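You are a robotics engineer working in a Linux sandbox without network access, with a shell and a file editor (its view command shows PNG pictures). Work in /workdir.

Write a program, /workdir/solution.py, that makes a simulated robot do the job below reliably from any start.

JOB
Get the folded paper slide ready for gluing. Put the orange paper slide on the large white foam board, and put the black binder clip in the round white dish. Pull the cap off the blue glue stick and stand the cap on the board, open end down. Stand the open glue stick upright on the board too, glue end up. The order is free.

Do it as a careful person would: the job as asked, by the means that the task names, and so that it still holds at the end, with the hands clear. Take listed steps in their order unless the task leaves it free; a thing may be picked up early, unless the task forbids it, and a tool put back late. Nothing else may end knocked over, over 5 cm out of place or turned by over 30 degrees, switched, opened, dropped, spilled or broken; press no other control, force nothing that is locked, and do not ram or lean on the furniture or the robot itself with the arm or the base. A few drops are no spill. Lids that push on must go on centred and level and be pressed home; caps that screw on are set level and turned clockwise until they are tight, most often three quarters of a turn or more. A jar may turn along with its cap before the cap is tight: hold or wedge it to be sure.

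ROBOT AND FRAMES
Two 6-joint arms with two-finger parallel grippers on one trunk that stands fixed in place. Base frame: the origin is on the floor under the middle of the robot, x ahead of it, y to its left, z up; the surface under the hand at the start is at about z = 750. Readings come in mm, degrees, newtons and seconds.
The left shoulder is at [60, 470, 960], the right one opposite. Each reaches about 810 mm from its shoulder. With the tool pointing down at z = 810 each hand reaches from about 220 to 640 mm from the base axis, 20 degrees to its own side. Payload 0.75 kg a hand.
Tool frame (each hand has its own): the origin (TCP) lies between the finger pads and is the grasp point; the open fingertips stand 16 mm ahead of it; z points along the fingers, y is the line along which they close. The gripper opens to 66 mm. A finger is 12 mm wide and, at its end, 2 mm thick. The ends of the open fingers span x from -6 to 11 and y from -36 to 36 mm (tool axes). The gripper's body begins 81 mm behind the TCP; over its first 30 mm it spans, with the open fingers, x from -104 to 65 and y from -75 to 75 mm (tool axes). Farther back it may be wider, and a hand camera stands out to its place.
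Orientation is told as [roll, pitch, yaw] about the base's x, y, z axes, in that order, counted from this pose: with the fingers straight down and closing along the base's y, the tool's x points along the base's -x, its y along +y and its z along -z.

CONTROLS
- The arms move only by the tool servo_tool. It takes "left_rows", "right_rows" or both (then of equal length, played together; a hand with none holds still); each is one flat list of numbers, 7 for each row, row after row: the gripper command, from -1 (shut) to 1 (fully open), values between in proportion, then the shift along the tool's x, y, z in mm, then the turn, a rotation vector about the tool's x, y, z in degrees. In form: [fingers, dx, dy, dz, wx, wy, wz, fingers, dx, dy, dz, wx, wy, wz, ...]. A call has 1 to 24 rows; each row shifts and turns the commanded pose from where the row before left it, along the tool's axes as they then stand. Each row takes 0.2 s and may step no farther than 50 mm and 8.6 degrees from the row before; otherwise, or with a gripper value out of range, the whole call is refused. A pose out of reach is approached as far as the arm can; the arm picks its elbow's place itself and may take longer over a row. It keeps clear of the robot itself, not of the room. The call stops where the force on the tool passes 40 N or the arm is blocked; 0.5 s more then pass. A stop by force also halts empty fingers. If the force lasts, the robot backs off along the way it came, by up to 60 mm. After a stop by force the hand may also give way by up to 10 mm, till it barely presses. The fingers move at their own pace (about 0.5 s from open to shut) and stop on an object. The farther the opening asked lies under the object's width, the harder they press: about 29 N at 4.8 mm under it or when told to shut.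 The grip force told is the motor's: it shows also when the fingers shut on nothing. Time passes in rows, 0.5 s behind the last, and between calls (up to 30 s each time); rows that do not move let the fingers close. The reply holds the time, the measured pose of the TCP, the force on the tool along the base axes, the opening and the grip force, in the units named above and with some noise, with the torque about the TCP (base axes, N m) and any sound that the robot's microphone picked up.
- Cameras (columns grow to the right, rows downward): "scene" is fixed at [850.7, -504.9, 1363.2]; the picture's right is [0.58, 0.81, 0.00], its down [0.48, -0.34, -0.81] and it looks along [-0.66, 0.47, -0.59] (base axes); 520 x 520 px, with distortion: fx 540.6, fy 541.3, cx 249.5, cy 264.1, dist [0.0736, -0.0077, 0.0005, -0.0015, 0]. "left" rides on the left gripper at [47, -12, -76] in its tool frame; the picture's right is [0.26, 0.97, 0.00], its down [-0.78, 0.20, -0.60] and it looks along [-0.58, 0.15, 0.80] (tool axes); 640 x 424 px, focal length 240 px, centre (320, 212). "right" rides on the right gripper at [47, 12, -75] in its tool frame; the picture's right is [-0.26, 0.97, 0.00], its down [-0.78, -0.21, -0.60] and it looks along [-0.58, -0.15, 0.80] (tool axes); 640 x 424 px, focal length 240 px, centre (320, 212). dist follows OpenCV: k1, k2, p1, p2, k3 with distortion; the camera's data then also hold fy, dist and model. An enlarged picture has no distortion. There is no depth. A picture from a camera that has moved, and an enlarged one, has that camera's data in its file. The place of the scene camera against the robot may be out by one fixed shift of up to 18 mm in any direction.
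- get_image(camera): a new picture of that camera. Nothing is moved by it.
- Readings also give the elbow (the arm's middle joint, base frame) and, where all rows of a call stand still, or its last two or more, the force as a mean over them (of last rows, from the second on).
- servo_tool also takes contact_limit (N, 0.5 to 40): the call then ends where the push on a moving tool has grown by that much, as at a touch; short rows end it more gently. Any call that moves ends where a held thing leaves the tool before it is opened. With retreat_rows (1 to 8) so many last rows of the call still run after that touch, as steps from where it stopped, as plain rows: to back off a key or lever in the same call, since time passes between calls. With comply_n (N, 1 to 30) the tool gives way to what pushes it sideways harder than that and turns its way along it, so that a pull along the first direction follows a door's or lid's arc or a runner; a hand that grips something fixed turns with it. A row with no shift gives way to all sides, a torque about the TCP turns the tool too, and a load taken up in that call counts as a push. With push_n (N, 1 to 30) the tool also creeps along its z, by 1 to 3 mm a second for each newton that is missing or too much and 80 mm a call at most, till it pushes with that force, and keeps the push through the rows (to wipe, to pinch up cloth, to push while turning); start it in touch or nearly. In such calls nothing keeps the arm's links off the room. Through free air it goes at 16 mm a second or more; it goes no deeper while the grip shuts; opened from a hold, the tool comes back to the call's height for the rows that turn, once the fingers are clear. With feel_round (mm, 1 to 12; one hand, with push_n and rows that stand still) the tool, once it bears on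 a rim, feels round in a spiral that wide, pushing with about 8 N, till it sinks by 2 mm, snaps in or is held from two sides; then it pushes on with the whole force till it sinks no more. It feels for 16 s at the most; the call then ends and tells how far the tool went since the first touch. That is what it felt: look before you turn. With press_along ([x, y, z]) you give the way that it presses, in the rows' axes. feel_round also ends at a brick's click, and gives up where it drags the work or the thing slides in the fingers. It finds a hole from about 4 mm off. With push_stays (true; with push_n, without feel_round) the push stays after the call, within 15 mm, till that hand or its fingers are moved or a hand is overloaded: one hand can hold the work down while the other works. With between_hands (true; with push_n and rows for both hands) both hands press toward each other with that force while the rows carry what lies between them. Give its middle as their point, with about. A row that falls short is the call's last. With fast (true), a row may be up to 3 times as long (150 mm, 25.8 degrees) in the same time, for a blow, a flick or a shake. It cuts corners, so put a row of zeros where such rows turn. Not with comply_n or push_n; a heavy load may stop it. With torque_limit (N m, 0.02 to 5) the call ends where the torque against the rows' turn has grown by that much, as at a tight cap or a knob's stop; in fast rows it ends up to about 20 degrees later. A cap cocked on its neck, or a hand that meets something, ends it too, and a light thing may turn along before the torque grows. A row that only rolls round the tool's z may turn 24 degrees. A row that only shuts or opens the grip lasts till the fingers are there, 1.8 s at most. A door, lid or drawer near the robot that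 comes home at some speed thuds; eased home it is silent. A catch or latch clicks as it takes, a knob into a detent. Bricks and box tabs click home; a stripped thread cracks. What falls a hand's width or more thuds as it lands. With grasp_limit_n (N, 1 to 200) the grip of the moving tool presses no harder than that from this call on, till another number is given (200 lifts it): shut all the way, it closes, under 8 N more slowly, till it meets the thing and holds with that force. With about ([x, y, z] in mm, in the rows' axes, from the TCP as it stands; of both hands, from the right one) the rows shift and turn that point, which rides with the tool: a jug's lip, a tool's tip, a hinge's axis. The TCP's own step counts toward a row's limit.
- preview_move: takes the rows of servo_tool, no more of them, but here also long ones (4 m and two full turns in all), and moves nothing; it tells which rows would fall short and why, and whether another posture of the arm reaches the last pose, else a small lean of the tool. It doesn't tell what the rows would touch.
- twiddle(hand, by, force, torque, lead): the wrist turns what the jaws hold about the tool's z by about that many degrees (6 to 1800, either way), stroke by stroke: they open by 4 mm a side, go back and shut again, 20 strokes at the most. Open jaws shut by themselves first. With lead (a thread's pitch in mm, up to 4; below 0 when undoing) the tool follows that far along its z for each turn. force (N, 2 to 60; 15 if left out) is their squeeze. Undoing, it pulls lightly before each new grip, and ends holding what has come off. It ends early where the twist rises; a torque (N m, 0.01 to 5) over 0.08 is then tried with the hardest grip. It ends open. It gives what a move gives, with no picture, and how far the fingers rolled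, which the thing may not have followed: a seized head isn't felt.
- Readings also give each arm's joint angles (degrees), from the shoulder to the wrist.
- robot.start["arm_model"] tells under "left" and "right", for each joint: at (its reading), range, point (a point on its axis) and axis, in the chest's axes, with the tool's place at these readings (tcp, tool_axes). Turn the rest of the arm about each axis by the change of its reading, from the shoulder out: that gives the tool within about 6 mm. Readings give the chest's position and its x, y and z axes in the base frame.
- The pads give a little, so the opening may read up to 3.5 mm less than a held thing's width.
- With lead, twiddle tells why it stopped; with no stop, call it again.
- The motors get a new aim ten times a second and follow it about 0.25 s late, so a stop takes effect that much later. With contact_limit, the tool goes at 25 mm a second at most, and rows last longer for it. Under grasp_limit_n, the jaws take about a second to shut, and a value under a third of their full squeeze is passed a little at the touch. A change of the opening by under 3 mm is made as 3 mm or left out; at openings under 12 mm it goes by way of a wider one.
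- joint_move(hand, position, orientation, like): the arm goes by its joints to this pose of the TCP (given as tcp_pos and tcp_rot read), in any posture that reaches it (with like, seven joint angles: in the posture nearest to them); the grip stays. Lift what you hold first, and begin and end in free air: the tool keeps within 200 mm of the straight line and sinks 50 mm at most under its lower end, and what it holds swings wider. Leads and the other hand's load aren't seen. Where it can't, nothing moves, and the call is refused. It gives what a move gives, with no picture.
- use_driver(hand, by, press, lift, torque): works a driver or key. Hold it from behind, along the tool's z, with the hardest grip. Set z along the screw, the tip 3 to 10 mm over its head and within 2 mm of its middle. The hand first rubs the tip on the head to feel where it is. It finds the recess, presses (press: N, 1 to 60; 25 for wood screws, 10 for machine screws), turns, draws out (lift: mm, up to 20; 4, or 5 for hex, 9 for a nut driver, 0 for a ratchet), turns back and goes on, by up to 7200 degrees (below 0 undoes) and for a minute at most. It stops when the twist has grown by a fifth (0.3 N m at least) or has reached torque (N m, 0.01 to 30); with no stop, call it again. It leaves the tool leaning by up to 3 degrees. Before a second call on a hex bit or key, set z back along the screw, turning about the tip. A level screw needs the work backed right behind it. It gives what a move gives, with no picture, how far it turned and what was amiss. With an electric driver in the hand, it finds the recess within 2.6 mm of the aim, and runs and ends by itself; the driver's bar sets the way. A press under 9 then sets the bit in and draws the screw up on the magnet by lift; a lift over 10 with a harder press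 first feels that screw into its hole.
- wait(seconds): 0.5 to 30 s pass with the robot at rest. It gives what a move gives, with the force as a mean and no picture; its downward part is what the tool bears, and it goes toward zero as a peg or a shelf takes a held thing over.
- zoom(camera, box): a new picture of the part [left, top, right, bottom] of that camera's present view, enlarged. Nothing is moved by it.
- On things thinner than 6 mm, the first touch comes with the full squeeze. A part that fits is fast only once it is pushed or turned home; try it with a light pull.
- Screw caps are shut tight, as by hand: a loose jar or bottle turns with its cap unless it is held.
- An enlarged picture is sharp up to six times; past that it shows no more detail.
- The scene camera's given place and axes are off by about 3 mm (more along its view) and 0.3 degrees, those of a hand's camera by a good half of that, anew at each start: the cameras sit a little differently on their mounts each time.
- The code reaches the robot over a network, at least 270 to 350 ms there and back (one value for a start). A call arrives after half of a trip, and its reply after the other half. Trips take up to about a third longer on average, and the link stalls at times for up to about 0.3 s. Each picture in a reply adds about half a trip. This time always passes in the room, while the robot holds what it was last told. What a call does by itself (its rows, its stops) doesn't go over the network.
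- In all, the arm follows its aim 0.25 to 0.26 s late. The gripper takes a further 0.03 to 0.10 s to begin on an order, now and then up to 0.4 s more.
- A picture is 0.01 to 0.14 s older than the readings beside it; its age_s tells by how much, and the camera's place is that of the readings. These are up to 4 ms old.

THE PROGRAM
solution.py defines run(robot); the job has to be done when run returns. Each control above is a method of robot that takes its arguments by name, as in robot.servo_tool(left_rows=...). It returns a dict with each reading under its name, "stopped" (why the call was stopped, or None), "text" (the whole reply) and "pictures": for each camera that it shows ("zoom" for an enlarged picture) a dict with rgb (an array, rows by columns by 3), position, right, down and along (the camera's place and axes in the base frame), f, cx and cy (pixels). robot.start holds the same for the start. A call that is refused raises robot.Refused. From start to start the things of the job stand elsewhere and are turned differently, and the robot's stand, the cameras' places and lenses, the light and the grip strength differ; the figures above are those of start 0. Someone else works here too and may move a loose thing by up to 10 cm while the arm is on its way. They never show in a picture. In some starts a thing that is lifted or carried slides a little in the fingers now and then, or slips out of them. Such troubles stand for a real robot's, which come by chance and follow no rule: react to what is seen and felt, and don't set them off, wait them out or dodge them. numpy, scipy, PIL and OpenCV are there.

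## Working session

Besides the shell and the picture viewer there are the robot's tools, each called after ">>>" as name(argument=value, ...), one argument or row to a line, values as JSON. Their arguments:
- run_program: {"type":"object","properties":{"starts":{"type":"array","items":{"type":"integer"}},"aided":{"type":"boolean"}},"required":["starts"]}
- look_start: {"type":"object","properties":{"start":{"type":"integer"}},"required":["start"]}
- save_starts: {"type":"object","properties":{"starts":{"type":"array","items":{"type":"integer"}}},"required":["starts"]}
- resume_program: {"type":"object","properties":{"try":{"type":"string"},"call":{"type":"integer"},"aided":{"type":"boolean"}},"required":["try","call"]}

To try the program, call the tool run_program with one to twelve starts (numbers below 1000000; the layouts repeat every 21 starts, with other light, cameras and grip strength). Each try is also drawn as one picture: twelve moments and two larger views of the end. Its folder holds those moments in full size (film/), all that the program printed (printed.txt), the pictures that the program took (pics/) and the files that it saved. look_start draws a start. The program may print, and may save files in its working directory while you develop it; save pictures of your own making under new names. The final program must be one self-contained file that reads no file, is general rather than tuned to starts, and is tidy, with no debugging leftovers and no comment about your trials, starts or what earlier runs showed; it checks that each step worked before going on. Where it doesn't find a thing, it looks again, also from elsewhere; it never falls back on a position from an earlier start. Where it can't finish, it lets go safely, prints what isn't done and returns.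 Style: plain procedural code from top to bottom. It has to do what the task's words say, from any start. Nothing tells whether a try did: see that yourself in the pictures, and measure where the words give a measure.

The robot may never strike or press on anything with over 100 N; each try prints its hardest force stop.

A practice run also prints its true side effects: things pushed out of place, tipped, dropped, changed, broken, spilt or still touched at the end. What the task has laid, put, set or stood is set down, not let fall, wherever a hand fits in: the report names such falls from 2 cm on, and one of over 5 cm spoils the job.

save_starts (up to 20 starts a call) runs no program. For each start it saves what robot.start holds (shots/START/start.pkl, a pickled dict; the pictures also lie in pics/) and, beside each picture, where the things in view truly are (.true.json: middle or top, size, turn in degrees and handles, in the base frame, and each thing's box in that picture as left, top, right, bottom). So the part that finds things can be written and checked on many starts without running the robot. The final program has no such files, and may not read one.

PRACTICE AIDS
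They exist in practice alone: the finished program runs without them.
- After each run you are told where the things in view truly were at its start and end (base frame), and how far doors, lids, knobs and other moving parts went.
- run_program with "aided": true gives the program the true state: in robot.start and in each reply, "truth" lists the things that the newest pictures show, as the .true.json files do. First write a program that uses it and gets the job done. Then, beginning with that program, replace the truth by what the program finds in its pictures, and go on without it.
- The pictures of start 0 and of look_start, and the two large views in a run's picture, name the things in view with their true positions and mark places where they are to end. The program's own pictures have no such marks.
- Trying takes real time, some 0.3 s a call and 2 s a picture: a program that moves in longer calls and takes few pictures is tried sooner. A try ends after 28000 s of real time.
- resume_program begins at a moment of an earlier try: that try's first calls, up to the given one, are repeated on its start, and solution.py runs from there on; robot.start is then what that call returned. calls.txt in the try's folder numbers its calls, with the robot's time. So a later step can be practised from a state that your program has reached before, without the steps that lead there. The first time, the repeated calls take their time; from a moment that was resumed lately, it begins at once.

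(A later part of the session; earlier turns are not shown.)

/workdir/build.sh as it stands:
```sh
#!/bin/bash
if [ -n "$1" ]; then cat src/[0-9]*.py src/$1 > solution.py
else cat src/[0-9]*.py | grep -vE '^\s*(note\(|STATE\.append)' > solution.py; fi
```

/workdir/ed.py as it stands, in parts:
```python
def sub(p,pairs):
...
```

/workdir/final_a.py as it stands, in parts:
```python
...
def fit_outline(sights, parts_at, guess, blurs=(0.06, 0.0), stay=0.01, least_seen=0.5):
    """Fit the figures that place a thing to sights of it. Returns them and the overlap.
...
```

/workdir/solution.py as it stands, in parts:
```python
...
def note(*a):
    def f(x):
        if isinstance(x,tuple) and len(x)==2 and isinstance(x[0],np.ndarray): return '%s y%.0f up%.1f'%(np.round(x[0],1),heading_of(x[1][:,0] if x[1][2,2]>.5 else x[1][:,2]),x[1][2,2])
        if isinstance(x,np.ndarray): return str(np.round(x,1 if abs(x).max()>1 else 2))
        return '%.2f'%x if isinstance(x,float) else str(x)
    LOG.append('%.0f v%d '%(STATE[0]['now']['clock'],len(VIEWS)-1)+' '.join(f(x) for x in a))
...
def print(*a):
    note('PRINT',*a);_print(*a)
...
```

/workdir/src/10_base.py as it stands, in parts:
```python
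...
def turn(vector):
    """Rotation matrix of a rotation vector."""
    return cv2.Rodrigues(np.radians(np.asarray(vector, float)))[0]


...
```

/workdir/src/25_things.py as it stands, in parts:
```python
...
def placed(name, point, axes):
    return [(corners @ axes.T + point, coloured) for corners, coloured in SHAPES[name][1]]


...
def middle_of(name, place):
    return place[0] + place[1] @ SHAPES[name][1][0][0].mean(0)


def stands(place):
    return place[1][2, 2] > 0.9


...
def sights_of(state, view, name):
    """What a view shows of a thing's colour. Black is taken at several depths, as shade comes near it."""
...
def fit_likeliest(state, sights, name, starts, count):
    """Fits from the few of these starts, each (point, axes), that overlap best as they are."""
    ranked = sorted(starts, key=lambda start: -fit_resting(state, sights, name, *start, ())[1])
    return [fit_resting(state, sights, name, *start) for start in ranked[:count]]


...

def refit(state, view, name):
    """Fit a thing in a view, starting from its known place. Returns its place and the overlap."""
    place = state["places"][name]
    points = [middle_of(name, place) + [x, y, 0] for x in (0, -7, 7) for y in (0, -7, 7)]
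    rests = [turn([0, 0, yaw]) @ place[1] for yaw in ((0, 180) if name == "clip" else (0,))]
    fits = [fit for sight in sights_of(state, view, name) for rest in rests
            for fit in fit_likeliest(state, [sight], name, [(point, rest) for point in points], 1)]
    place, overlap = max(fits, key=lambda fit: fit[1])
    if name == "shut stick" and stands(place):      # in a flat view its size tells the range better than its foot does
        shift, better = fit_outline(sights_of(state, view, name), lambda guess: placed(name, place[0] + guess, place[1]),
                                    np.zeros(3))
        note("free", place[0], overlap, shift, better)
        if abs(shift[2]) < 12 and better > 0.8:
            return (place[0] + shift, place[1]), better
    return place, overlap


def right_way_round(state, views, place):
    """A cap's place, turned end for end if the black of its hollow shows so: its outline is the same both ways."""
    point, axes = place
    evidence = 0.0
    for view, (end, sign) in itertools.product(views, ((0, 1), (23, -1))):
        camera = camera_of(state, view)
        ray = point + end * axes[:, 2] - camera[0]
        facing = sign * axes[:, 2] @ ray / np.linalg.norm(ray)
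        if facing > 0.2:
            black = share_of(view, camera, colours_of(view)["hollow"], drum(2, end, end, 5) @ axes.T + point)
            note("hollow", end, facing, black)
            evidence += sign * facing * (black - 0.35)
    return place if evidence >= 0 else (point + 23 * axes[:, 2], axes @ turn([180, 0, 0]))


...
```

```bash
cd /workdir && python3 - <<'E'
from ed import sub
sub('25_things.py',[(('def refit(state, view, name):','def right_way_round'),'''def refit(state, view, name):
    """Fit a thing in a view, starting from its known place. Returns its place and the overlap.

    A hand comes at the standing stick almost level, where its size tells the range better than its foot does.
    So its height is left open.
    """
    place = state["places"][name]
    points = [middle_of(name, place) + [x, y, 0] for x in (0, -7, 7) for y in (0, -7, 7)]
    rests = [turn([0, 0, yaw]) @ place[1] for yaw in ((0, 180) if name == "clip" else (0,))]
    sights = sights_of(state, view, name)
    fits = [fit for sight in sights for rest in rests
            for fit in fit_likeliest(state, [sight], name, [(point, rest) for point in points], 1)]
    place, overlap = max(fits, key=lambda fit: fit[1])
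    if name == "shut stick" and stands(place):
        shift, better = fit_outline(sights, lambda guess: placed(name, place[0] + guess, place[1]), np.zeros(3))
        note("free", place[0], overlap, shift, better)
        if abs(shift[2]) < 12 and better > 0.8:
            return (place[0] + shift, place[1]), better
    return place, overlap


''')])
E
sed -i '/note("settle"/d' src/10_base.py; ./build.sh; python3 lint.py | grep -v shadows; python3 -c "import solution"; diff final_a.py solution.py; cp solution.py final_b.py; cp -r src src_v5; python3 -c "print([(n,n%21) for n in range(4006,4006+22*8,22)])"
```

```text
unused top ['run']
898c898,902
<     """Fit a thing in a view, starting from its known place. Returns its place and the overlap."""
---
>     """Fit a thing in a view, starting from its known place. Returns its place and the overlap.
> 
>     A hand comes at the standing stick almost level, where its size tells the range better than its foot does.
>     So its height is left open.
>     """
902c906,907
<     fits = [fit for sight in sights_of(state, view, name) for rest in rests
---
>     sights = sights_of(state, view, name)
>     fits = [fit for sight in sights for rest in rests
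904c909,914
<     return max(fits, key=lambda fit: fit[1])
---
>     place, overlap = max(fits, key=lambda fit: fit[1])
>     if name == "shut stick" and stands(place):
>         shift, better = fit_outline(sights, lambda guess: placed(name, place[0] + guess, place[1]), np.zeros(3))
>         if abs(shift[2]) < 12 and better > 0.8:
>             return (place[0] + shift, place[1]), better
>     return place, overlap
[(4006, 16), (4028, 17), (4050, 18), (4072, 19), (4094, 20), (4116, 0), (4138, 1), (4160, 2)]
```

>>> run_program(
  starts=[4006,4028,4050,4072,4094,4116,4138,4160],
)

```text
start 4006: the program crashed; ended at 384 s after 201 calls; force stops 0; side effects: slide is still touched; picture: runs/028_start4006/film.png
truly, at the start (base frame, mm): paper slide middle [506.0, 13.0, 761.0], its own corners [[450.0, 58.0, 758.0], [435.0, 23.0, 758.0], [544.0, -18.0, 750.0], [555.0, 7.0, 750.0]], 75% lying open; foam base board top [320.0, 150.0, 755.0], turned -90.0 degrees; binder clip middle [496.0, -61.0, 758.0], turned 68.0 degrees; ramekin middle [257.0, -283.0, 773.0], turned 39.0 degrees; glue stick middle [380.0, -80.0, 791.0], turned -90.0 degrees; glue stick cap middle [380.0, -80.0, 822.0], turned -90.0 degrees; foam base board middle [320.0, 150.0, 752.0], turned -90.0 degrees; blue glue stick knob middle [380.0, -80.0, 756.0], turned to -0.0 degrees (shut 0.0, open 720.0); paper swim ring middle [435.0, -365.0, 750.0], its own corners [[424.0, -354.0, 750.0], [424.0, -376.0, 750.0], [446.0, -376.0, 750.0], [446.0, -354.0, 750.0]], 100% lying open; black binder clip upper wire middle [498.0, -55.0, 766.0], turned to -0.0 degrees (shut 0.0, open 160.0); black binder clip jaw middle [495.0, -63.0, 758.0], turned to -0.0 degrees (shut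 0.0, open 38.0); black binder clip lower wire middle [501.0, -50.0, 751.0], turned to -0.0 degrees (shut 0.0, open 160.0); paper swim ring middle [543.0, -152.0, 750.0], its own corners [[532.0, -141.0, 750.0], [532.0, -163.0, 750.0], [554.0, -163.0, 750.0], [554.0, -141.0, 750.0]], 100% lying open; wooden parasol stand middle [500.0, -395.0, 763.0], turned -90.0 degrees; paper air bed middle [546.0, -148.0, 750.0], its own corners [[530.0, -143.0, 750.0], [536.0, -162.0, 750.0], [566.0, -151.0, 750.0], [560.0, -133.0, 750.0]], 100% lying open; paper swim ring middle [430.0, -435.0, 750.0], its own corners [[419.0, -424.0, 750.0], [419.0, -446.0, 750.0], [441.0, -446.0, 750.0], [441.0, -424.0, 750.0]], 100% lying open
truly, at the end (base frame, mm): paper slide middle [331.0, 206.0, 785.0], its own corners [[265.0, 229.0, 797.0], [261.0, 198.0, 775.0], [377.0, 198.0, 767.0], [379.0, 220.0, 784.0]], 65% lying open; foam base board top [320.0, 151.0, 755.0], turned -90.0 degrees; binder clip middle [496.0, -61.0, 758.0], turned 68.0 degrees; ramekin middle [257.0, -283.0, 773.0], turned 39.0 degrees; glue stick middle [325.0, 71.0, 796.0], turned -90.0 degrees; foam base board middle [320.0, 151.0, 752.0], turned -90.0 degrees; glue stick cap middle [322.0, 124.0, 766.0], turned -89.0 degrees; blue glue stick glue middle [325.0, 71.0, 805.0], slid to -0.0 (shut 0.0, open 8.0); blue glue stick knob middle [325.0, 71.0, 761.0], turned to 0.0 degrees (shut 0.0, open 720.0); craft paper sheet middle [512.0, 435.0, 750.0], its own corners [[411.0, 514.0, 750.0], [403.0, 367.0, 750.0], [613.0, 356.0, 750.0], [621.0, 503.0, 750.0]], 100% lying open; paper pool middle [618.0, 235.0, 767.0], turned -80.0 degrees; paper swim ring middle [430.0, -435.0, 750.0], its own corners [[419.0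, -424.0, 750.0], [419.0, -446.0, 750.0], [441.0, -446.0, 750.0], [441.0, -424.0, 750.0]], 100% lying open; paper swim ring middle [435.0, -365.0, 750.0], its own corners [[424.0, -354.0, 750.0], [424.0, -376.0, 750.0], [446.0, -376.0, 750.0], [446.0, -354.0, 750.0]], 100% lying open; black binder clip lower wire middle [501.0, -50.0, 751.0], turned to -0.0 degrees (shut 0.0, open 160.0); black binder clip upper wire middle [498.0, -55.0, 766.0], turned to -0.0 degrees (shut 0.0, open 160.0); black binder clip jaw middle [495.0, -63.0, 758.0], turned to -0.0 degrees (shut 0.0, open 38.0)
truly, parts that move: blue glue stick knob turns from 0 (shut) to 720 (open) degrees: -0 at the start, -0 to 0.1 on the way, 0 at the end; black binder clip upper wire turns from 0 (shut) to 160 (open) degrees: -0 at the start, -0 to -0 on the way, -0 at the end; black binder clip jaw turns from 0 (shut) to 38 (open) degrees: -0 at the start, -0 to -0 on the way, -0 at the end; black binder clip lower wire turns from 0 (shut) to 160 (open) degrees: -0 at the start, -0 to -0 on the way, -0 at the end; hot glue rod slides from 0 (shut) to 45 (open) mm: 0 at the start, 0 to 0 on the way, 0 at the end; glue gun switch slides from 0 (shut) to 8 (open) mm: 0 at the start, 0 to 0 on the way, 0 at the end; blue glue stick glue slides from 0 (shut) to 8 (open) mm: 0 at the start, 0 to 0 on the way, -0 at the end
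the shut stick does not show where it was
the slide has slipped out
the board has been moved
Traceback (most recent call last):
  File "solution.py", line 1580, in run
    undone = [part for name, part in PARTS.items() if not finish(state, name)]
                                                          ~~~~~~^^^^^^^^^^^^^
  File "solution.py", line 1564, in finish
    results.append(attempt(state, see_to, name))
                   ~~~~~~~^^^^^^^^^^^^^^^^^^^^^
  File "solution.py", line 1551, in attempt
    return action(state, *given)
  File "solution.py", line 1486, in see_to
    move(state, name)
    ~~~~^^^^^^^^^^^^^
  File "solution.py", line 1409, in move
    set_down(state, hand, fallbacks)
    ~~~~~~~~^^^^^^^^^^^^^^^^^^^^^^^^
  File "solution.py", line 1381, in set_down
    goal, axes = carry(state, hand, fallbacks)
                 ~~~~~^^^^^^^^^^^^^^^^^^^^^^^^
  File "solution.py", line 1371, in carry
    follow(state, hand, path[3:])
    ~~~~~~^^^^^^^^^^^^^^^^^^^^^^^
  File "solution.py", line 285, in follow
    if not send(state, {hand: aims + aims[-1:]}):
           ~~~~^^^^^^^^^^^^^^^^^^^^^^^^^^^^^^^^^
  File "solution.py", line 271, in send
    state[hand]["aim"] = np.array(aims[hand][-1])
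                                  ~~~~~~~~~~^^^^
IndexError: list index out of range

start 4028: the program ran to its end; ended at 468 s after 247 calls; force stops 0; side effects: none; picture: runs/028_start4028/film.png
truly, at the start (base frame, mm): paper slide middle [556.0, 63.0, 761.0], its own corners [[500.0, 108.0, 758.0], [485.0, 73.0, 758.0], [594.0, 32.0, 750.0], [605.0, 57.0, 750.0]], 75% lying open; foam base board top [370.0, 200.0, 755.0], turned -90.0 degrees; binder clip middle [553.0, -127.0, 758.0], turned 106.0 degrees; ramekin middle [390.0, -112.0, 773.0], turned -110.0 degrees; glue stick middle [430.0, -30.0, 791.0], turned -90.0 degrees; glue stick cap middle [430.0, -30.0, 822.0], turned -90.0 degrees; foam base board middle [370.0, 200.0, 752.0], turned -90.0 degrees; blue glue stick knob middle [430.0, -30.0, 756.0], turned to -0.0 degrees (shut 0.0, open 720.0); paper swim ring middle [485.0, -315.0, 750.0], its own corners [[474.0, -304.0, 750.0], [474.0, -326.0, 750.0], [496.0, -326.0, 750.0], [496.0, -304.0, 750.0]], 100% lying open; black binder clip jaw middle [554.0, -129.0, 758.0], turned to -0.0 degrees (shut 0.0, open 38.0); paper swim ring middle [480.0, -385.0, 750.0], its own corners [[469.0, -374.0, 750.0], [469.0, -396.0, 750.0], [491.0, -396.0, 750.0], [491.0, -374.0, 750.0]], 100% lying open; paper swim ring middle [593.0, -102.0, 750.0], its own corners [[582.0, -91.0, 750.0], [582.0, -113.0, 750.0], [604.0, -113.0, 750.0], [604.0, -91.0, 750.0]], 100% lying open; wooden parasol stand middle [550.0, -345.0, 763.0], turned -90.0 degrees; paper air bed middle [596.0, -98.0, 750.0], its own corners [[580.0, -93.0, 750.0], [586.0, -112.0, 750.0], [616.0, -101.0, 750.0], [610.0, -83.0, 750.0]], 100% lying open
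truly, at the end (base frame, mm): paper slide middle [380.0, 248.0, 766.0], its own corners [[321.0, 290.0, 763.0], [308.0, 254.0, 763.0], [419.0, 219.0, 755.0], [429.0, 245.0, 755.0]], 74% lying open; foam base board top [371.0, 198.0, 755.0], turned -90.0 degrees; binder clip middle [392.0, -115.0, 766.0], turned 106.0 degrees; ramekin middle [390.0, -112.0, 773.0], turned -110.0 degrees; glue stick middle [373.0, 118.0, 796.0], turned -90.0 degrees; paper swim ring middle [480.0, -385.0, 750.0], its own corners [[469.0, -374.0, 750.0], [469.0, -396.0, 750.0], [491.0, -396.0, 750.0], [491.0, -374.0, 750.0]], 100% lying open; paper swim ring middle [485.0, -315.0, 750.0], its own corners [[474.0, -304.0, 750.0], [474.0, -326.0, 750.0], [496.0, -326.0, 750.0], [496.0, -304.0, 750.0]], 100% lying open; foam base board middle [371.0, 198.0, 752.0], turned -90.0 degrees; wooden parasol stand middle [550.0, -345.0, 763.0], turned -90.0 degrees; glue stick cap middle [369.0, 170.0, 766.0], turned -90.0 degrees; craft paper sheet middle [562.0, 485.0, 750.0], its own corners [[461.0, 564.0, 750.0], [453.0, 417.0, 750.0], [663.0, 405.0, 750.0], [671.0, 553.0, 750.0]], 100% lying open; blue glue stick glue middle [373.0, 118.0, 805.0], slid to 0.0 (shut 0.0, open 8.0); black binder clip jaw middle [393.0, -117.0, 766.0], turned to -0.0 degrees (shut 0.0, open 38.0); blue glue stick knob middle [373.0, 118.0, 761.0], turned to 0.1 degrees (shut 0.0, open 720.0); hot glue rod middle [697.0, -502.0, 868.0], slid to 0.0 (shut 0.0, open 45.0); craft paper sheet middle [565.0, 655.0, 750.0], its own corners [[458.0, 725.0, 751.0], [463.0, 577.0, 750.0], [673.0, 585.0, 750.0], [667.0, 732.0, 750.0]], 100% lying open
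truly, parts that move: blue glue stick knob turns from 0 (shut) to 720 (open) degrees: -0 at the start, -0 to 0.1 on the way, 0.1 at the end; black binder clip jaw turns from 0 (shut) to 38 (open) degrees: -0 at the start, -0 to -0 on the way, -0 at the end; black binder clip upper wire turns from 0 (shut) to 160 (open) degrees: -0 at the start, -0 to -0 on the way, 0 at the end; black binder clip lower wire turns from 0 (shut) to 160 (open) degrees: -0 at the start, -0 to 0.1 on the way, -0 at the end; hot glue rod slides from 0 (shut) to 45 (open) mm: 0 at the start, 0 to 0 on the way, 0 at the end; glue gun switch slides from 0 (shut) to 8 (open) mm: 0 at the start, 0 to 0 on the way, 0 at the end; blue glue stick glue slides from 0 (shut) to 8 (open) mm: 0 at the start, 0 to 0 on the way, 0 at the end
all done

start 4050: the program ran to its end; ended at 539 s after 264 calls; force stops 0; side effects: none; picture: runs/028_start4050/film.png
truly, at the start (base frame, mm): paper slide middle [506.0, 63.0, 761.0], its own corners [[450.0, 108.0, 758.0], [435.0, 73.0, 758.0], [544.0, 32.0, 750.0], [555.0, 57.0, 750.0]], 75% lying open; foam base board top [320.0, 200.0, 755.0], turned -90.0 degrees; binder clip middle [539.0, 0.0, 758.0], turned 22.0 degrees; ramekin middle [382.0, -182.0, 773.0], turned -102.0 degrees; glue stick middle [380.0, -30.0, 791.0], turned -90.0 degrees; glue stick cap middle [380.0, -30.0, 822.0], turned -90.0 degrees; blue glue stick knob middle [380.0, -30.0, 756.0], turned to -0.0 degrees (shut 0.0, open 720.0); foam base board middle [320.0, 200.0, 752.0], turned -90.0 degrees; paper swim ring middle [435.0, -315.0, 750.0], its own corners [[424.0, -304.0, 750.0], [424.0, -326.0, 750.0], [446.0, -326.0, 750.0], [446.0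, -304.0, 750.0]], 100% lying open; paper swim ring middle [543.0, -102.0, 750.0], its own corners [[532.0, -91.0, 750.0], [532.0, -113.0, 750.0], [554.0, -113.0, 750.0], [554.0, -91.0, 750.0]], 100% lying open; paper air bed middle [546.0, -98.0, 750.0], its own corners [[530.0, -93.0, 750.0], [536.0, -112.0, 750.0], [566.0, -101.0, 750.0], [560.0, -83.0, 750.0]], 100% lying open; black binder clip upper wire middle [545.0, 2.0, 766.0], turned to -0.0 degrees (shut 0.0, open 160.0); black binder clip jaw middle [537.0, -1.0, 758.0], turned to -0.0 degrees (shut 0.0, open 38.0); wooden parasol stand middle [500.0, -345.0, 763.0], turned -90.0 degrees; paper swim ring middle [430.0, -385.0, 750.0], its own corners [[419.0, -374.0, 750.0], [419.0, -396.0, 750.0], [441.0, -396.0, 750.0], [441.0, -374.0, 750.0]], 100% lying open; paper parasol middle [612.0, -126.0, 774.0], turned -75.0 degrees
truly, at the end (base frame, mm): paper slide middle [329.0, 250.0, 766.0], its own corners [[271.0, 292.0, 763.0], [258.0, 256.0, 763.0], [369.0, 220.0, 755.0], [378.0, 246.0, 755.0]], 73% lying open; foam base board top [320.0, 200.0, 755.0], turned -90.0 degrees; ramekin middle [382.0, -182.0, 773.0], turned -102.0 degrees; glue stick middle [316.0, 117.0, 796.0], turned -68.0 degrees; paper swim ring middle [430.0, -385.0, 750.0], its own corners [[419.0, -374.0, 750.0], [419.0, -396.0, 750.0], [441.0, -396.0, 750.0], [441.0, -374.0, 750.0]], 100% lying open; paper swim ring middle [435.0, -315.0, 750.0], its own corners [[424.0, -304.0, 750.0], [424.0, -326.0, 750.0], [446.0, -326.0, 750.0], [446.0, -304.0, 750.0]], 100% lying open; wooden parasol stand middle [500.0, -345.0, 763.0], turned -90.0 degrees; craft paper sheet middle [512.0, 485.0, 750.0], its own corners [[411.0,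 564.0, 750.0], [403.0, 417.0, 750.0], [613.0, 405.0, 750.0], [621.0, 553.0, 750.0]], 100% lying open; foam base board middle [320.0, 200.0, 752.0], turned -90.0 degrees; glue stick cap middle [322.0, 169.0, 766.0], turned -70.0 degrees; hot glue rod middle [647.0, -502.0, 868.0], slid to 0.0 (shut 0.0, open 45.0); craft paper sheet middle [515.0, 655.0, 750.0], its own corners [[408.0, 725.0, 751.0], [413.0, 577.0, 750.0], [623.0, 585.0, 750.0], [617.0, 732.0, 750.0]], 100% lying open; glue gun switch middle [653.0, -541.0, 889.0], slid to 0.0 (shut 0.0, open 8.0); blue glue stick knob middle [316.0, 117.0, 761.0], turned to 0.0 degrees (shut 0.0, open 720.0); hot glue gun middle [660.0, -590.0, 818.0], turned -82.0 degrees; glue gun trigger middle [658.0, -579.0, 831.0], slid to -0.0 (shut 0.0, open 10.0)
truly, parts that move: blue glue stick knob turns from 0 (shut) to 720 (open) degrees: -0 at the start, -0 to -0 on the way, 0 at the end; black binder clip upper wire turns from 0 (shut) to 160 (open) degrees: -0 at the start, -0 to -0 on the way, 0 at the end; black binder clip jaw turns from 0 (shut) to 38 (open) degrees: -0 at the start, -0 to -0 on the way, -0 at the end; black binder clip lower wire turns from 0 (shut) to 160 (open) degrees: -0 at the start, -0 to 0.1 on the way, -0 at the end; hot glue rod slides from 0 (shut) to 45 (open) mm: 0 at the start, 0 to 0 on the way, 0 at the end; glue gun switch slides from 0 (shut) to 8 (open) mm: 0 at the start, 0 to 0 on the way, 0 at the end; glue gun trigger slides from 0 (shut) to 10 (open) mm: -0 at the start, -0 to -0 on the way, -0 at the end; blue glue stick glue slides from 0 (shut) to 8 (open) mm: 0 at the start, 0 to 0 on the way, 0 at the end
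all done

start 4072: the program ran to its end; ended at 483 s after 252 calls; force stops 0; side effects: none; picture: runs/028_start4072/film.png
truly, at the start (base frame, mm): paper slide middle [506.0, 13.0, 761.0], its own corners [[450.0, 58.0, 758.0], [435.0, 23.0, 758.0], [544.0, -18.0, 750.0], [555.0, 7.0, 750.0]], 75% lying open; foam base board top [320.0, 150.0, 755.0], turned -90.0 degrees; binder clip middle [468.0, -43.0, 758.0], turned -10.0 degrees; ramekin middle [344.0, -171.0, 773.0], turned -81.0 degrees; glue stick middle [380.0, -80.0, 791.0], turned -90.0 degrees; glue stick cap middle [380.0, -80.0, 822.0], turned -90.0 degrees; blue glue stick knob middle [380.0, -80.0, 756.0], turned to -0.0 degrees (shut 0.0, open 720.0); black binder clip upper wire middle [474.0, -44.0, 766.0], turned to -0.0 degrees (shut 0.0, open 160.0); black binder clip jaw middle [466.0, -43.0, 758.0], turned to -0.0 degrees (shut 0.0, open 38.0); black binder clip lower wire middle [480.0, -45.0, 751.0], turned to -0.0 degrees (shut 0.0, open 160.0); paper swim ring middle [543.0, -152.0, 750.0], its own corners [[532.0, -141.0, 750.0], [532.0, -163.0, 750.0], [554.0, -163.0, 750.0], [554.0, -141.0, 750.0]], 100% lying open; paper air bed middle [546.0, -148.0, 750.0], its own corners [[530.0, -143.0, 750.0], [536.0, -162.0, 750.0], [566.0, -151.0, 750.0], [560.0, -133.0, 750.0]], 100% lying open; foam base board middle [320.0, 150.0, 752.0], turned -90.0 degrees; paper swim ring middle [435.0, -365.0, 750.0], its own corners [[424.0, -354.0, 750.0], [424.0, -376.0, 750.0], [446.0, -376.0, 750.0], [446.0, -354.0, 750.0]], 100% lying open; paper parasol middle [612.0, -176.0, 774.0], turned -75.0 degrees; paper swim ring middle [430.0, -435.0, 750.0], its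 own corners [[419.0, -424.0, 750.0], [419.0, -446.0, 750.0], [441.0, -446.0, 750.0], [441.0, -424.0, 750.0]], 100% lying open
truly, at the end (base frame, mm): paper slide middle [334.0, 200.0, 766.0], its own corners [[275.0, 240.0, 763.0], [263.0, 204.0, 763.0], [374.0, 171.0, 755.0], [383.0, 197.0, 755.0]], 74% lying open; foam base board top [321.0, 149.0, 755.0], turned -90.0 degrees; binder clip middle [343.0, -171.0, 766.0], turned -11.0 degrees; ramekin middle [344.0, -171.0, 773.0], turned -81.0 degrees; glue stick middle [325.0, 65.0, 796.0], turned -91.0 degrees; paper swim ring middle [430.0, -435.0, 750.0], its own corners [[419.0, -424.0, 750.0], [419.0, -446.0, 750.0], [441.0, -446.0, 750.0], [441.0, -424.0, 750.0]], 100% lying open; paper swim ring middle [435.0, -365.0, 750.0], its own corners [[424.0, -354.0, 750.0], [424.0, -376.0, 750.0], [446.0, -376.0, 750.0], [446.0, -354.0, 750.0]], 100% lying open; wooden parasol stand middle [500.0, -395.0, 763.0], turned -90.0 degrees; craft paper sheet middle [512.0, 435.0, 750.0], its own corners [[411.0, 514.0, 750.0], [403.0, 367.0, 750.0], [613.0, 355.0, 750.0], [621.0, 503.0, 750.0]], 100% lying open; black binder clip upper wire middle [349.0, -173.0, 774.0], turned to -0.0 degrees (shut 0.0, open 160.0); black binder clip jaw middle [341.0, -171.0, 766.0], turned to -0.0 degrees (shut 0.0, open 38.0); black binder clip lower wire middle [354.0, -174.0, 759.0], turned to -0.0 degrees (shut 0.0, open 160.0); foam base board middle [321.0, 149.0, 752.0], turned -90.0 degrees; glue stick cap middle [321.0, 121.0, 766.0], turned -90.0 degrees; hot glue rod middle [647.0, -552.0, 868.0], slid to 0.0 (shut 0.0, open 45.0); glue gun switch middle [653.0, -591.0, 889.0], slid to 0.0 (shut 0.0, open 8.0)
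truly, parts that move: blue glue stick knob turns from 0 (shut) to 720 (open) degrees: -0 at the start, -0 to -0 on the way, 0 at the end; black binder clip upper wire turns from 0 (shut) to 160 (open) degrees: -0 at the start, -0 to -0 on the way, -0 at the end; black binder clip jaw turns from 0 (shut) to 38 (open) degrees: -0 at the start, -0 to -0 on the way, -0 at the end; black binder clip lower wire turns from 0 (shut) to 160 (open) degrees: -0 at the start, -0 to 0.1 on the way, -0 at the end; hot glue rod slides from 0 (shut) to 45 (open) mm: 0 at the start, 0 to 0 on the way, 0 at the end; glue gun switch slides from 0 (shut) to 8 (open) mm: 0 at the start, 0 to 0 on the way, 0 at the end; blue glue stick glue slides from 0 (shut) to 8 (open) mm: -0 at the start, -0 to -0 on the way, -0 at the end
all done

start 4094: the program ran to its end; ended at 481 s after 255 calls; force stops 0; side effects: none; picture: runs/028_start4094/film.png
truly, at the start (base frame, mm): paper slide middle [556.0, 13.0, 761.0], its own corners [[500.0, 58.0, 758.0], [485.0, 23.0, 758.0], [594.0, -18.0, 750.0], [605.0, 7.0, 750.0]], 75% lying open; foam base board top [370.0, 150.0, 755.0], turned -90.0 degrees; binder clip middle [523.0, -59.0, 758.0], turned 119.0 degrees; ramekin middle [378.0, -190.0, 773.0], turned -43.0 degrees; glue stick middle [430.0, -80.0, 791.0], turned -90.0 degrees; foam base board middle [370.0, 150.0, 752.0], turned -90.0 degrees; glue stick cap middle [430.0, -80.0, 822.0], turned -90.0 degrees; black binder clip upper wire middle [520.0, -53.0, 766.0], turned to -0.0 degrees (shut 0.0, open 160.0); blue glue stick knob middle [430.0, -80.0, 756.0], turned to -0.0 degrees (shut 0.0, open 720.0); black binder clip lower wire middle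 [517.0, -49.0, 751.0], turned to -0.0 degrees (shut 0.0, open 160.0); black binder clip jaw middle [524.0, -61.0, 758.0], turned to -0.0 degrees (shut 0.0, open 38.0); paper pool middle [669.0, 235.0, 767.0], turned -80.0 degrees; craft paper sheet middle [562.0, 435.0, 750.0], its own corners [[461.0, 514.0, 750.0], [453.0, 367.0, 750.0], [663.0, 355.0, 750.0], [671.0, 503.0, 750.0]], 100% lying open; paper swim ring middle [485.0, -365.0, 750.0], its own corners [[474.0, -354.0, 750.0], [474.0, -376.0, 750.0], [496.0, -376.0, 750.0], [496.0, -354.0, 750.0]], 100% lying open
truly, at the end (base frame, mm): paper slide middle [378.0, 197.0, 765.0], its own corners [[323.0, 242.0, 763.0], [308.0, 207.0, 763.0], [417.0, 164.0, 755.0], [428.0, 190.0, 755.0]], 74% lying open; foam base board top [372.0, 148.0, 755.0], turned -90.0 degrees; binder clip middle [382.0, -194.0, 766.0], turned 124.0 degrees; ramekin middle [378.0, -190.0, 773.0], turned -43.0 degrees; glue stick middle [376.0, 71.0, 796.0], turned -70.0 degrees; paper swim ring middle [480.0, -435.0, 750.0], its own corners [[469.0, -424.0, 750.0], [469.0, -446.0, 750.0], [491.0, -446.0, 750.0], [491.0, -424.0, 750.0]], 100% lying open; paper swim ring middle [485.0, -365.0, 750.0], its own corners [[474.0, -354.0, 750.0], [474.0, -376.0, 750.0], [496.0, -376.0, 750.0], [496.0, -354.0, 750.0]], 100% lying open; black binder clip upper wire middle [378.0, -189.0, 774.0], turned to -0.0 degrees (shut 0.0, open 160.0); black binder clip jaw middle [383.0, -196.0, 766.0], turned to -0.0 degrees (shut 0.0, open 38.0); black binder clip lower wire middle [375.0, -184.0, 759.0], turned to -0.0 degrees (shut 0.0, open 160.0); wooden parasol stand middle [550.0, -395.0, 763.0], turned -90.0 degrees; craft paper sheet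 middle [562.0, 435.0, 750.0], its own corners [[461.0, 514.0, 750.0], [453.0, 367.0, 750.0], [663.0, 355.0, 750.0], [671.0, 503.0, 750.0]], 100% lying open; foam base board middle [372.0, 148.0, 752.0], turned -90.0 degrees; glue stick cap middle [376.0, 120.0, 766.0], turned -70.0 degrees; blue glue stick glue middle [376.0, 71.0, 805.0], slid to 0.0 (shut 0.0, open 8.0)
truly, parts that move: black binder clip upper wire turns from 0 (shut) to 160 (open) degrees: -0 at the start, -0 to -0 on the way, -0 at the end; blue glue stick knob turns from 0 (shut) to 720 (open) degrees: -0 at the start, -0 to 0.2 on the way, 0 at the end; black binder clip lower wire turns from 0 (shut) to 160 (open) degrees: -0 at the start, -0 to 0.1 on the way, -0 at the end; black binder clip jaw turns from 0 (shut) to 38 (open) degrees: -0 at the start, -0 to -0 on the way, -0 at the end; blue glue stick glue slides from 0 (shut) to 8 (open) mm: 0 at the start, 0 to 0 on the way, 0 at the end
all done

start 4116: the program ran to its end; ended at 463 s after 244 calls; force stops 0; side effects: none; picture: runs/028_start4116/film.png
truly, at the start (base frame, mm): paper slide middle [506.0, 63.0, 761.0], its own corners [[450.0, 108.0, 758.0], [435.0, 73.0, 758.0], [544.0, 32.0, 750.0], [555.0, 57.0, 750.0]], 75% lying open; foam base board top [320.0, 200.0, 755.0], turned -90.0 degrees; binder clip middle [502.0, -120.0, 758.0], turned -15.0 degrees; ramekin middle [345.0, -339.0, 773.0], turned -60.0 degrees; glue stick middle [380.0, -30.0, 791.0], turned -90.0 degrees; glue stick cap middle [380.0, -30.0, 822.0], turned -90.0 degrees; foam base board middle [320.0, 200.0, 752.0], turned -90.0 degrees; blue glue stick knob middle [380.0, -30.0, 756.0], turned to -0.0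 degrees (shut 0.0, open 720.0); black binder clip upper wire middle [508.0, -122.0, 766.0], turned to -0.0 degrees (shut 0.0, open 160.0); black binder clip jaw middle [500.0, -119.0, 758.0], turned to -0.0 degrees (shut 0.0, open 38.0); black binder clip lower wire middle [514.0, -123.0, 751.0], turned to -0.0 degrees (shut 0.0, open 160.0); paper swim ring middle [435.0, -315.0, 750.0], its own corners [[424.0, -304.0, 750.0], [424.0, -326.0, 750.0], [446.0, -326.0, 750.0], [446.0, -304.0, 750.0]], 100% lying open; paper swim ring middle [543.0, -102.0, 750.0], its own corners [[532.0, -91.0, 750.0], [532.0, -113.0, 750.0], [554.0, -113.0, 750.0], [554.0, -91.0, 750.0]], 100% lying open; paper air bed middle [546.0, -98.0, 750.0], its own corners [[530.0, -93.0, 750.0], [536.0, -112.0, 750.0], [566.0, -101.0, 750.0], [560.0, -83.0, 750.0]], 100% lying open; wooden parasol stand middle [500.0, -345.0, 763.0], turned -90.0 degrees; paper swim ring middle [430.0, -385.0, 750.0], its own corners [[419.0, -374.0, 750.0], [419.0, -396.0, 750.0], [441.0, -396.0, 750.0], [441.0, -374.0, 750.0]], 100% lying open
truly, at the end (base frame, mm): paper slide middle [331.0, 251.0, 766.0], its own corners [[272.0, 292.0, 763.0], [259.0, 256.0, 763.0], [370.0, 223.0, 755.0], [380.0, 249.0, 755.0]], 74% lying open; foam base board top [321.0, 199.0, 755.0], turned -90.0 degrees; binder clip middle [346.0, -338.0, 766.0], turned -13.0 degrees; ramekin middle [346.0, -339.0, 773.0], turned -59.0 degrees; glue stick middle [321.0, 118.0, 796.0], turned -90.0 degrees; black binder clip upper wire middle [352.0, -340.0, 774.0], turned to -0.0 degrees (shut 0.0, open 160.0); black binder clip jaw middle [344.0, -338.0, 766.0], turned to -0.0 degrees (shut 0.0, open 38.0); paper swim ring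 middle [430.0, -385.0, 750.0], its own corners [[419.0, -374.0, 750.0], [419.0, -396.0, 750.0], [441.0, -396.0, 750.0], [441.0, -374.0, 750.0]], 100% lying open; paper swim ring middle [435.0, -315.0, 750.0], its own corners [[424.0, -304.0, 750.0], [424.0, -326.0, 750.0], [446.0, -326.0, 750.0], [446.0, -304.0, 750.0]], 100% lying open; wooden parasol stand middle [500.0, -345.0, 763.0], turned -90.0 degrees; craft paper sheet middle [512.0, 485.0, 750.0], its own corners [[411.0, 564.0, 750.0], [403.0, 417.0, 750.0], [613.0, 406.0, 750.0], [621.0, 553.0, 750.0]], 100% lying open; foam base board middle [321.0, 199.0, 752.0], turned -90.0 degrees; glue stick cap middle [320.0, 171.0, 766.0], turned -89.0 degrees; blue glue stick glue middle [321.0, 118.0, 805.0], slid to -0.0 (shut 0.0, open 8.0); hot glue rod middle [647.0, -502.0, 868.0], slid to 0.0 (shut 0.0, open 45.0); glue gun switch middle [653.0, -541.0, 889.0], slid to 0.0 (shut 0.0, open 8.0)
truly, parts that move: blue glue stick knob turns from 0 (shut) to 720 (open) degrees: -0 at the start, -0 to 0.1 on the way, 0 at the end; black binder clip upper wire turns from 0 (shut) to 160 (open) degrees: -0 at the start, -0 to -0 on the way, -0 at the end; black binder clip jaw turns from 0 (shut) to 38 (open) degrees: -0 at the start, -0 to -0 on the way, -0 at the end; black binder clip lower wire turns from 0 (shut) to 160 (open) degrees: -0 at the start, -0 to 0.1 on the way, -0 at the end; hot glue rod slides from 0 (shut) to 45 (open) mm: 0 at the start, 0 to 0 on the way, 0 at the end; glue gun switch slides from 0 (shut) to 8 (open) mm: 0 at the start, 0 to 0 on the way, 0 at the end; glue gun trigger slides from 0 (shut) to 10 (open) mm: -0 at the start, -0 to -0 on the way, -0 at the end; blue glue stick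 glue slides from 0 (shut) to 8 (open) mm: -0 at the start, -0 to -0 on the way, -0 at the end
all done

start 4138: the program ran to its end; ended at 470 s after 250 calls; force stops 0; side effects: none; picture: runs/028_start4138/film.png
truly, at the start (base frame, mm): paper slide middle [556.0, 13.0, 761.0], its own corners [[500.0, 58.0, 758.0], [485.0, 23.0, 758.0], [594.0, -18.0, 750.0], [605.0, 7.0, 750.0]], 75% lying open; foam base board top [370.0, 150.0, 755.0], turned -90.0 degrees; binder clip middle [580.0, -67.0, 758.0], turned 158.0 degrees; ramekin middle [344.0, -186.0, 773.0], turned 91.0 degrees; glue stick middle [430.0, -80.0, 791.0], turned -90.0 degrees; glue stick cap middle [430.0, -80.0, 822.0], turned -90.0 degrees; blue glue stick knob middle [430.0, -80.0, 756.0], turned to -0.0 degrees (shut 0.0, open 720.0); foam base board middle [370.0, 150.0, 752.0], turned -90.0 degrees; paper swim ring middle [485.0, -365.0, 750.0], its own corners [[474.0, -354.0, 750.0], [474.0, -376.0, 750.0], [496.0, -376.0, 750.0], [496.0, -354.0, 750.0]], 100% lying open; black binder clip upper wire middle [574.0, -65.0, 766.0], turned to -0.0 degrees (shut 0.0, open 160.0); paper swim ring middle [593.0, -152.0, 750.0], its own corners [[582.0, -141.0, 750.0], [582.0, -163.0, 750.0], [604.0, -163.0, 750.0], [604.0, -141.0, 750.0]], 100% lying open; paper air bed middle [596.0, -148.0, 750.0], its own corners [[580.0, -143.0, 750.0], [586.0, -162.0, 750.0], [616.0, -151.0, 750.0], [610.0, -133.0, 750.0]], 100% lying open; black binder clip lower wire middle [569.0, -63.0, 751.0], turned to -0.0 degrees (shut 0.0, open 160.0); black binder clip jaw middle [582.0, -68.0, 758.0], turned to -0.0 degrees (shut 0.0, open 38.0); wooden parasol stand middle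 [550.0, -395.0, 763.0], turned -90.0 degrees; paper swim ring middle [480.0, -435.0, 750.0], its own corners [[469.0, -424.0, 750.0], [469.0, -446.0, 750.0], [491.0, -446.0, 750.0], [491.0, -424.0, 750.0]], 100% lying open
truly, at the end (base frame, mm): paper slide middle [381.0, 195.0, 766.0], its own corners [[322.0, 235.0, 763.0], [310.0, 199.0, 763.0], [422.0, 166.0, 755.0], [431.0, 193.0, 755.0]], 74% lying open; foam base board top [371.0, 150.0, 755.0], turned -90.0 degrees; binder clip middle [335.0, -184.0, 766.0], turned 166.0 degrees; ramekin middle [344.0, -186.0, 773.0], turned 91.0 degrees; glue stick middle [376.0, 72.0, 796.0], turned -67.0 degrees; paper swim ring middle [480.0, -435.0, 750.0], its own corners [[469.0, -424.0, 750.0], [469.0, -446.0, 750.0], [491.0, -446.0, 750.0], [491.0, -424.0, 750.0]], 100% lying open; paper swim ring middle [485.0, -365.0, 750.0], its own corners [[474.0, -354.0, 750.0], [474.0, -376.0, 750.0], [496.0, -376.0, 750.0], [496.0, -354.0, 750.0]], 100% lying open; black binder clip upper wire middle [329.0, -183.0, 774.0], turned to -0.0 degrees (shut 0.0, open 160.0); black binder clip jaw middle [337.0, -185.0, 766.0], turned to -0.0 degrees (shut 0.0, open 38.0); wooden parasol stand middle [550.0, -395.0, 763.0], turned -90.0 degrees; craft paper sheet middle [562.0, 435.0, 750.0], its own corners [[461.0, 514.0, 750.0], [453.0, 367.0, 750.0], [663.0, 356.0, 750.0], [671.0, 503.0, 750.0]], 100% lying open; foam base board middle [371.0, 150.0, 752.0], turned -90.0 degrees; glue stick cap middle [369.0, 120.0, 766.0], turned -70.0 degrees; blue glue stick glue middle [376.0, 72.0, 805.0], slid to 0.0 (shut 0.0, open 8.0); blue glue stick knob middle [376.0, 72.0, 761.0], turned to 0.0 degrees (shut 0.0, open 720.0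)
truly, parts that move: blue glue stick knob turns from 0 (shut) to 720 (open) degrees: -0 at the start, -0 to -0 on the way, 0 at the end; black binder clip upper wire turns from 0 (shut) to 160 (open) degrees: -0 at the start, -0 to -0 on the way, -0 at the end; black binder clip lower wire turns from 0 (shut) to 160 (open) degrees: -0 at the start, -0 to 0.1 on the way, -0 at the end; black binder clip jaw turns from 0 (shut) to 38 (open) degrees: -0 at the start, -0 to -0 on the way, -0 at the end; blue glue stick glue slides from 0 (shut) to 8 (open) mm: 0 at the start, 0 to 0 on the way, 0 at the end
all done

start 4160: the program ran to its end; ended at 498 s after 263 calls; force stops 0; side effects: none; picture: runs/028_start4160/film.png
truly, at the start (base frame, mm): paper slide middle [506.0, 63.0, 761.0], its own corners [[450.0, 108.0, 758.0], [435.0, 73.0, 758.0], [544.0, 32.0, 750.0], [555.0, 57.0, 750.0]], 75% lying open; foam base board top [320.0, 200.0, 755.0], turned -90.0 degrees; binder clip middle [499.0, -121.0, 758.0], turned -96.0 degrees; ramekin middle [275.0, -128.0, 773.0], turned 122.0 degrees; glue stick middle [380.0, -30.0, 791.0], turned -90.0 degrees; glue stick cap middle [380.0, -30.0, 822.0], turned -90.0 degrees; foam base board middle [320.0, 200.0, 752.0], turned -90.0 degrees; blue glue stick knob middle [380.0, -30.0, 756.0], turned to -0.0 degrees (shut 0.0, open 720.0); black binder clip upper wire middle [498.0, -128.0, 766.0], turned to -0.0 degrees (shut 0.0, open 160.0); black binder clip jaw middle [499.0, -119.0, 758.0], turned to -0.0 degrees (shut 0.0, open 38.0); black binder clip lower wire middle [498.0, -133.0, 751.0], turned to -0.0 degrees (shut 0.0, open 160.0); paper swim ring middle [435.0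, -315.0, 750.0], its own corners [[424.0, -304.0, 750.0], [424.0, -326.0, 750.0], [446.0, -326.0, 750.0], [446.0, -304.0, 750.0]], 100% lying open; paper swim ring middle [543.0, -102.0, 750.0], its own corners [[532.0, -91.0, 750.0], [532.0, -113.0, 750.0], [554.0, -113.0, 750.0], [554.0, -91.0, 750.0]], 100% lying open; paper air bed middle [546.0, -98.0, 750.0], its own corners [[530.0, -93.0, 750.0], [536.0, -112.0, 750.0], [566.0, -101.0, 750.0], [560.0, -83.0, 750.0]], 100% lying open; paper pool middle [619.0, 285.0, 767.0], turned -80.0 degrees; wooden parasol stand middle [500.0, -345.0, 763.0], turned -90.0 degrees
truly, at the end (base frame, mm): paper slide middle [334.0, 248.0, 766.0], its own corners [[275.0, 289.0, 763.0], [262.0, 253.0, 763.0], [373.0, 219.0, 755.0], [383.0, 245.0, 755.0]], 74% lying open; foam base board top [322.0, 198.0, 755.0], turned -90.0 degrees; binder clip middle [275.0, -129.0, 766.0], turned -96.0 degrees; ramekin middle [275.0, -128.0, 773.0], turned 122.0 degrees; glue stick middle [327.0, 118.0, 796.0], turned -91.0 degrees; paper swim ring middle [430.0, -385.0, 750.0], its own corners [[419.0, -374.0, 750.0], [419.0, -396.0, 750.0], [441.0, -396.0, 750.0], [441.0, -374.0, 750.0]], 100% lying open; paper swim ring middle [435.0, -315.0, 750.0], its own corners [[424.0, -304.0, 750.0], [424.0, -326.0, 750.0], [446.0, -326.0, 750.0], [446.0, -304.0, 750.0]], 100% lying open; wooden parasol stand middle [500.0, -345.0, 763.0], turned -90.0 degrees; craft paper sheet middle [512.0, 485.0, 750.0], its own corners [[411.0, 564.0, 750.0], [403.0, 417.0, 750.0], [613.0, 405.0, 750.0], [621.0, 553.0, 750.0]], 100% lying open; foam base board middle [322.0, 198.0, 752.0], turned -90.0 degrees; glue stick cap middle [323.0, 171.0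, 766.0], turned -91.0 degrees; black binder clip upper wire middle [274.0, -135.0, 774.0], turned to -0.0 degrees (shut 0.0, open 160.0); blue glue stick glue middle [327.0, 118.0, 805.0], slid to 0.0 (shut 0.0, open 8.0); black binder clip jaw middle [275.0, -127.0, 766.0], turned to -0.0 degrees (shut 0.0, open 38.0); hot glue rod middle [647.0, -502.0, 868.0], slid to 0.0 (shut 0.0, open 45.0); blue glue stick knob middle [327.0, 118.0, 761.0], turned to 0.0 degrees (shut 0.0, open 720.0)
truly, parts that move: blue glue stick knob turns from 0 (shut) to 720 (open) degrees: -0 at the start, -0 to -0 on the way, 0 at the end; black binder clip upper wire turns from 0 (shut) to 160 (open) degrees: -0 at the start, -0 to -0 on the way, -0 at the end; black binder clip jaw turns from 0 (shut) to 38 (open) degrees: -0 at the start, -0 to -0 on the way, -0 at the end; black binder clip lower wire turns from 0 (shut) to 160 (open) degrees: -0 at the start, -0 to 0.1 on the way, -0 at the end; hot glue rod slides from 0 (shut) to 45 (open) mm: 0 at the start, 0 to 0 on the way, 0 at the end; glue gun switch slides from 0 (shut) to 8 (open) mm: 0 at the start, 0 to 0 on the way, 0 at the end; glue gun trigger slides from 0 (shut) to 10 (open) mm: -0 at the start, -0 to -0 on the way, -0 at the end; blue glue stick glue slides from 0 (shut) to 8 (open) mm: 0 at the start, 0 to 0 on the way, 0 at the end
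all done
```

```bash
cd /workdir; wc -l src/* 2>/dev/null || wc -l *.py; cat runs/028_start4006/printed.txt | head -50; ls runs/028_start4006 runs/028_start4006/film
```

```text
  549 src/10_base.py
  146 src/20_vision.py
  278 src/25_things.py
  450 src/30_handling.py
  181 src/40_job.py
   47 src/dev_collect.py
   94 src/dev_fault.py
   59 src/dev_pull.py
   30 src/dev_uncap.py
   29 src/dev_wrap.py
   62 src/fault_body.txt
 1925 total
the shut stick does not show where it was
the slide has slipped out
the board has been moved
Traceback (most recent call last):
  File "solution.py", line 1580, in run
    undone = [part for name, part in PARTS.items() if not finish(state, name)]
                                                          ~~~~~~^^^^^^^^^^^^^
  File "solution.py", line 1564, in finish
    results.append(attempt(state, see_to, name))
                   ~~~~~~~^^^^^^^^^^^^^^^^^^^^^
  File "solution.py", line 1551, in attempt
    return action(state, *given)
  File "solution.py", line 1486, in see_to
    move(state, name)
    ~~~~^^^^^^^^^^^^^
  File "solution.py", line 1409, in move
    set_down(state, hand, fallbacks)
    ~~~~~~~~^^^^^^^^^^^^^^^^^^^^^^^^
  File "solution.py", line 1381, in set_down
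    goal, axes = carry(state, hand, fallbacks)
                 ~~~~~^^^^^^^^^^^^^^^^^^^^^^^^
  File "solution.py", line 1371, in carry
    follow(state, hand, path[3:])
    ~~~~~~^^^^^^^^^^^^^^^^^^^^^^^
  File "solution.py", line 285, in follow
    if not send(state, {hand: aims + aims[-1:]}):
           ~~~~^^^^^^^^^^^^^^^^^^^^^^^^^^^^^^^^^
  File "solution.py", line 271, in send
    state[hand]["aim"] = np.array(aims[hand][-1])
                                  ~~~~~~~~~~^^^^
IndexError: list index out of range
runs/028_start4006:
calls.txt
film
film.png
pics
printed.txt
solution.py

runs/028_start4006/film:
00_0s.png
01_21s.png
02_53s.png
03_68s.png
04_100s.png
05_124s.png
06_159s.png
07_198s.png
08_239s.png
09_287s.png
10_340s.png
11_384s.png
```

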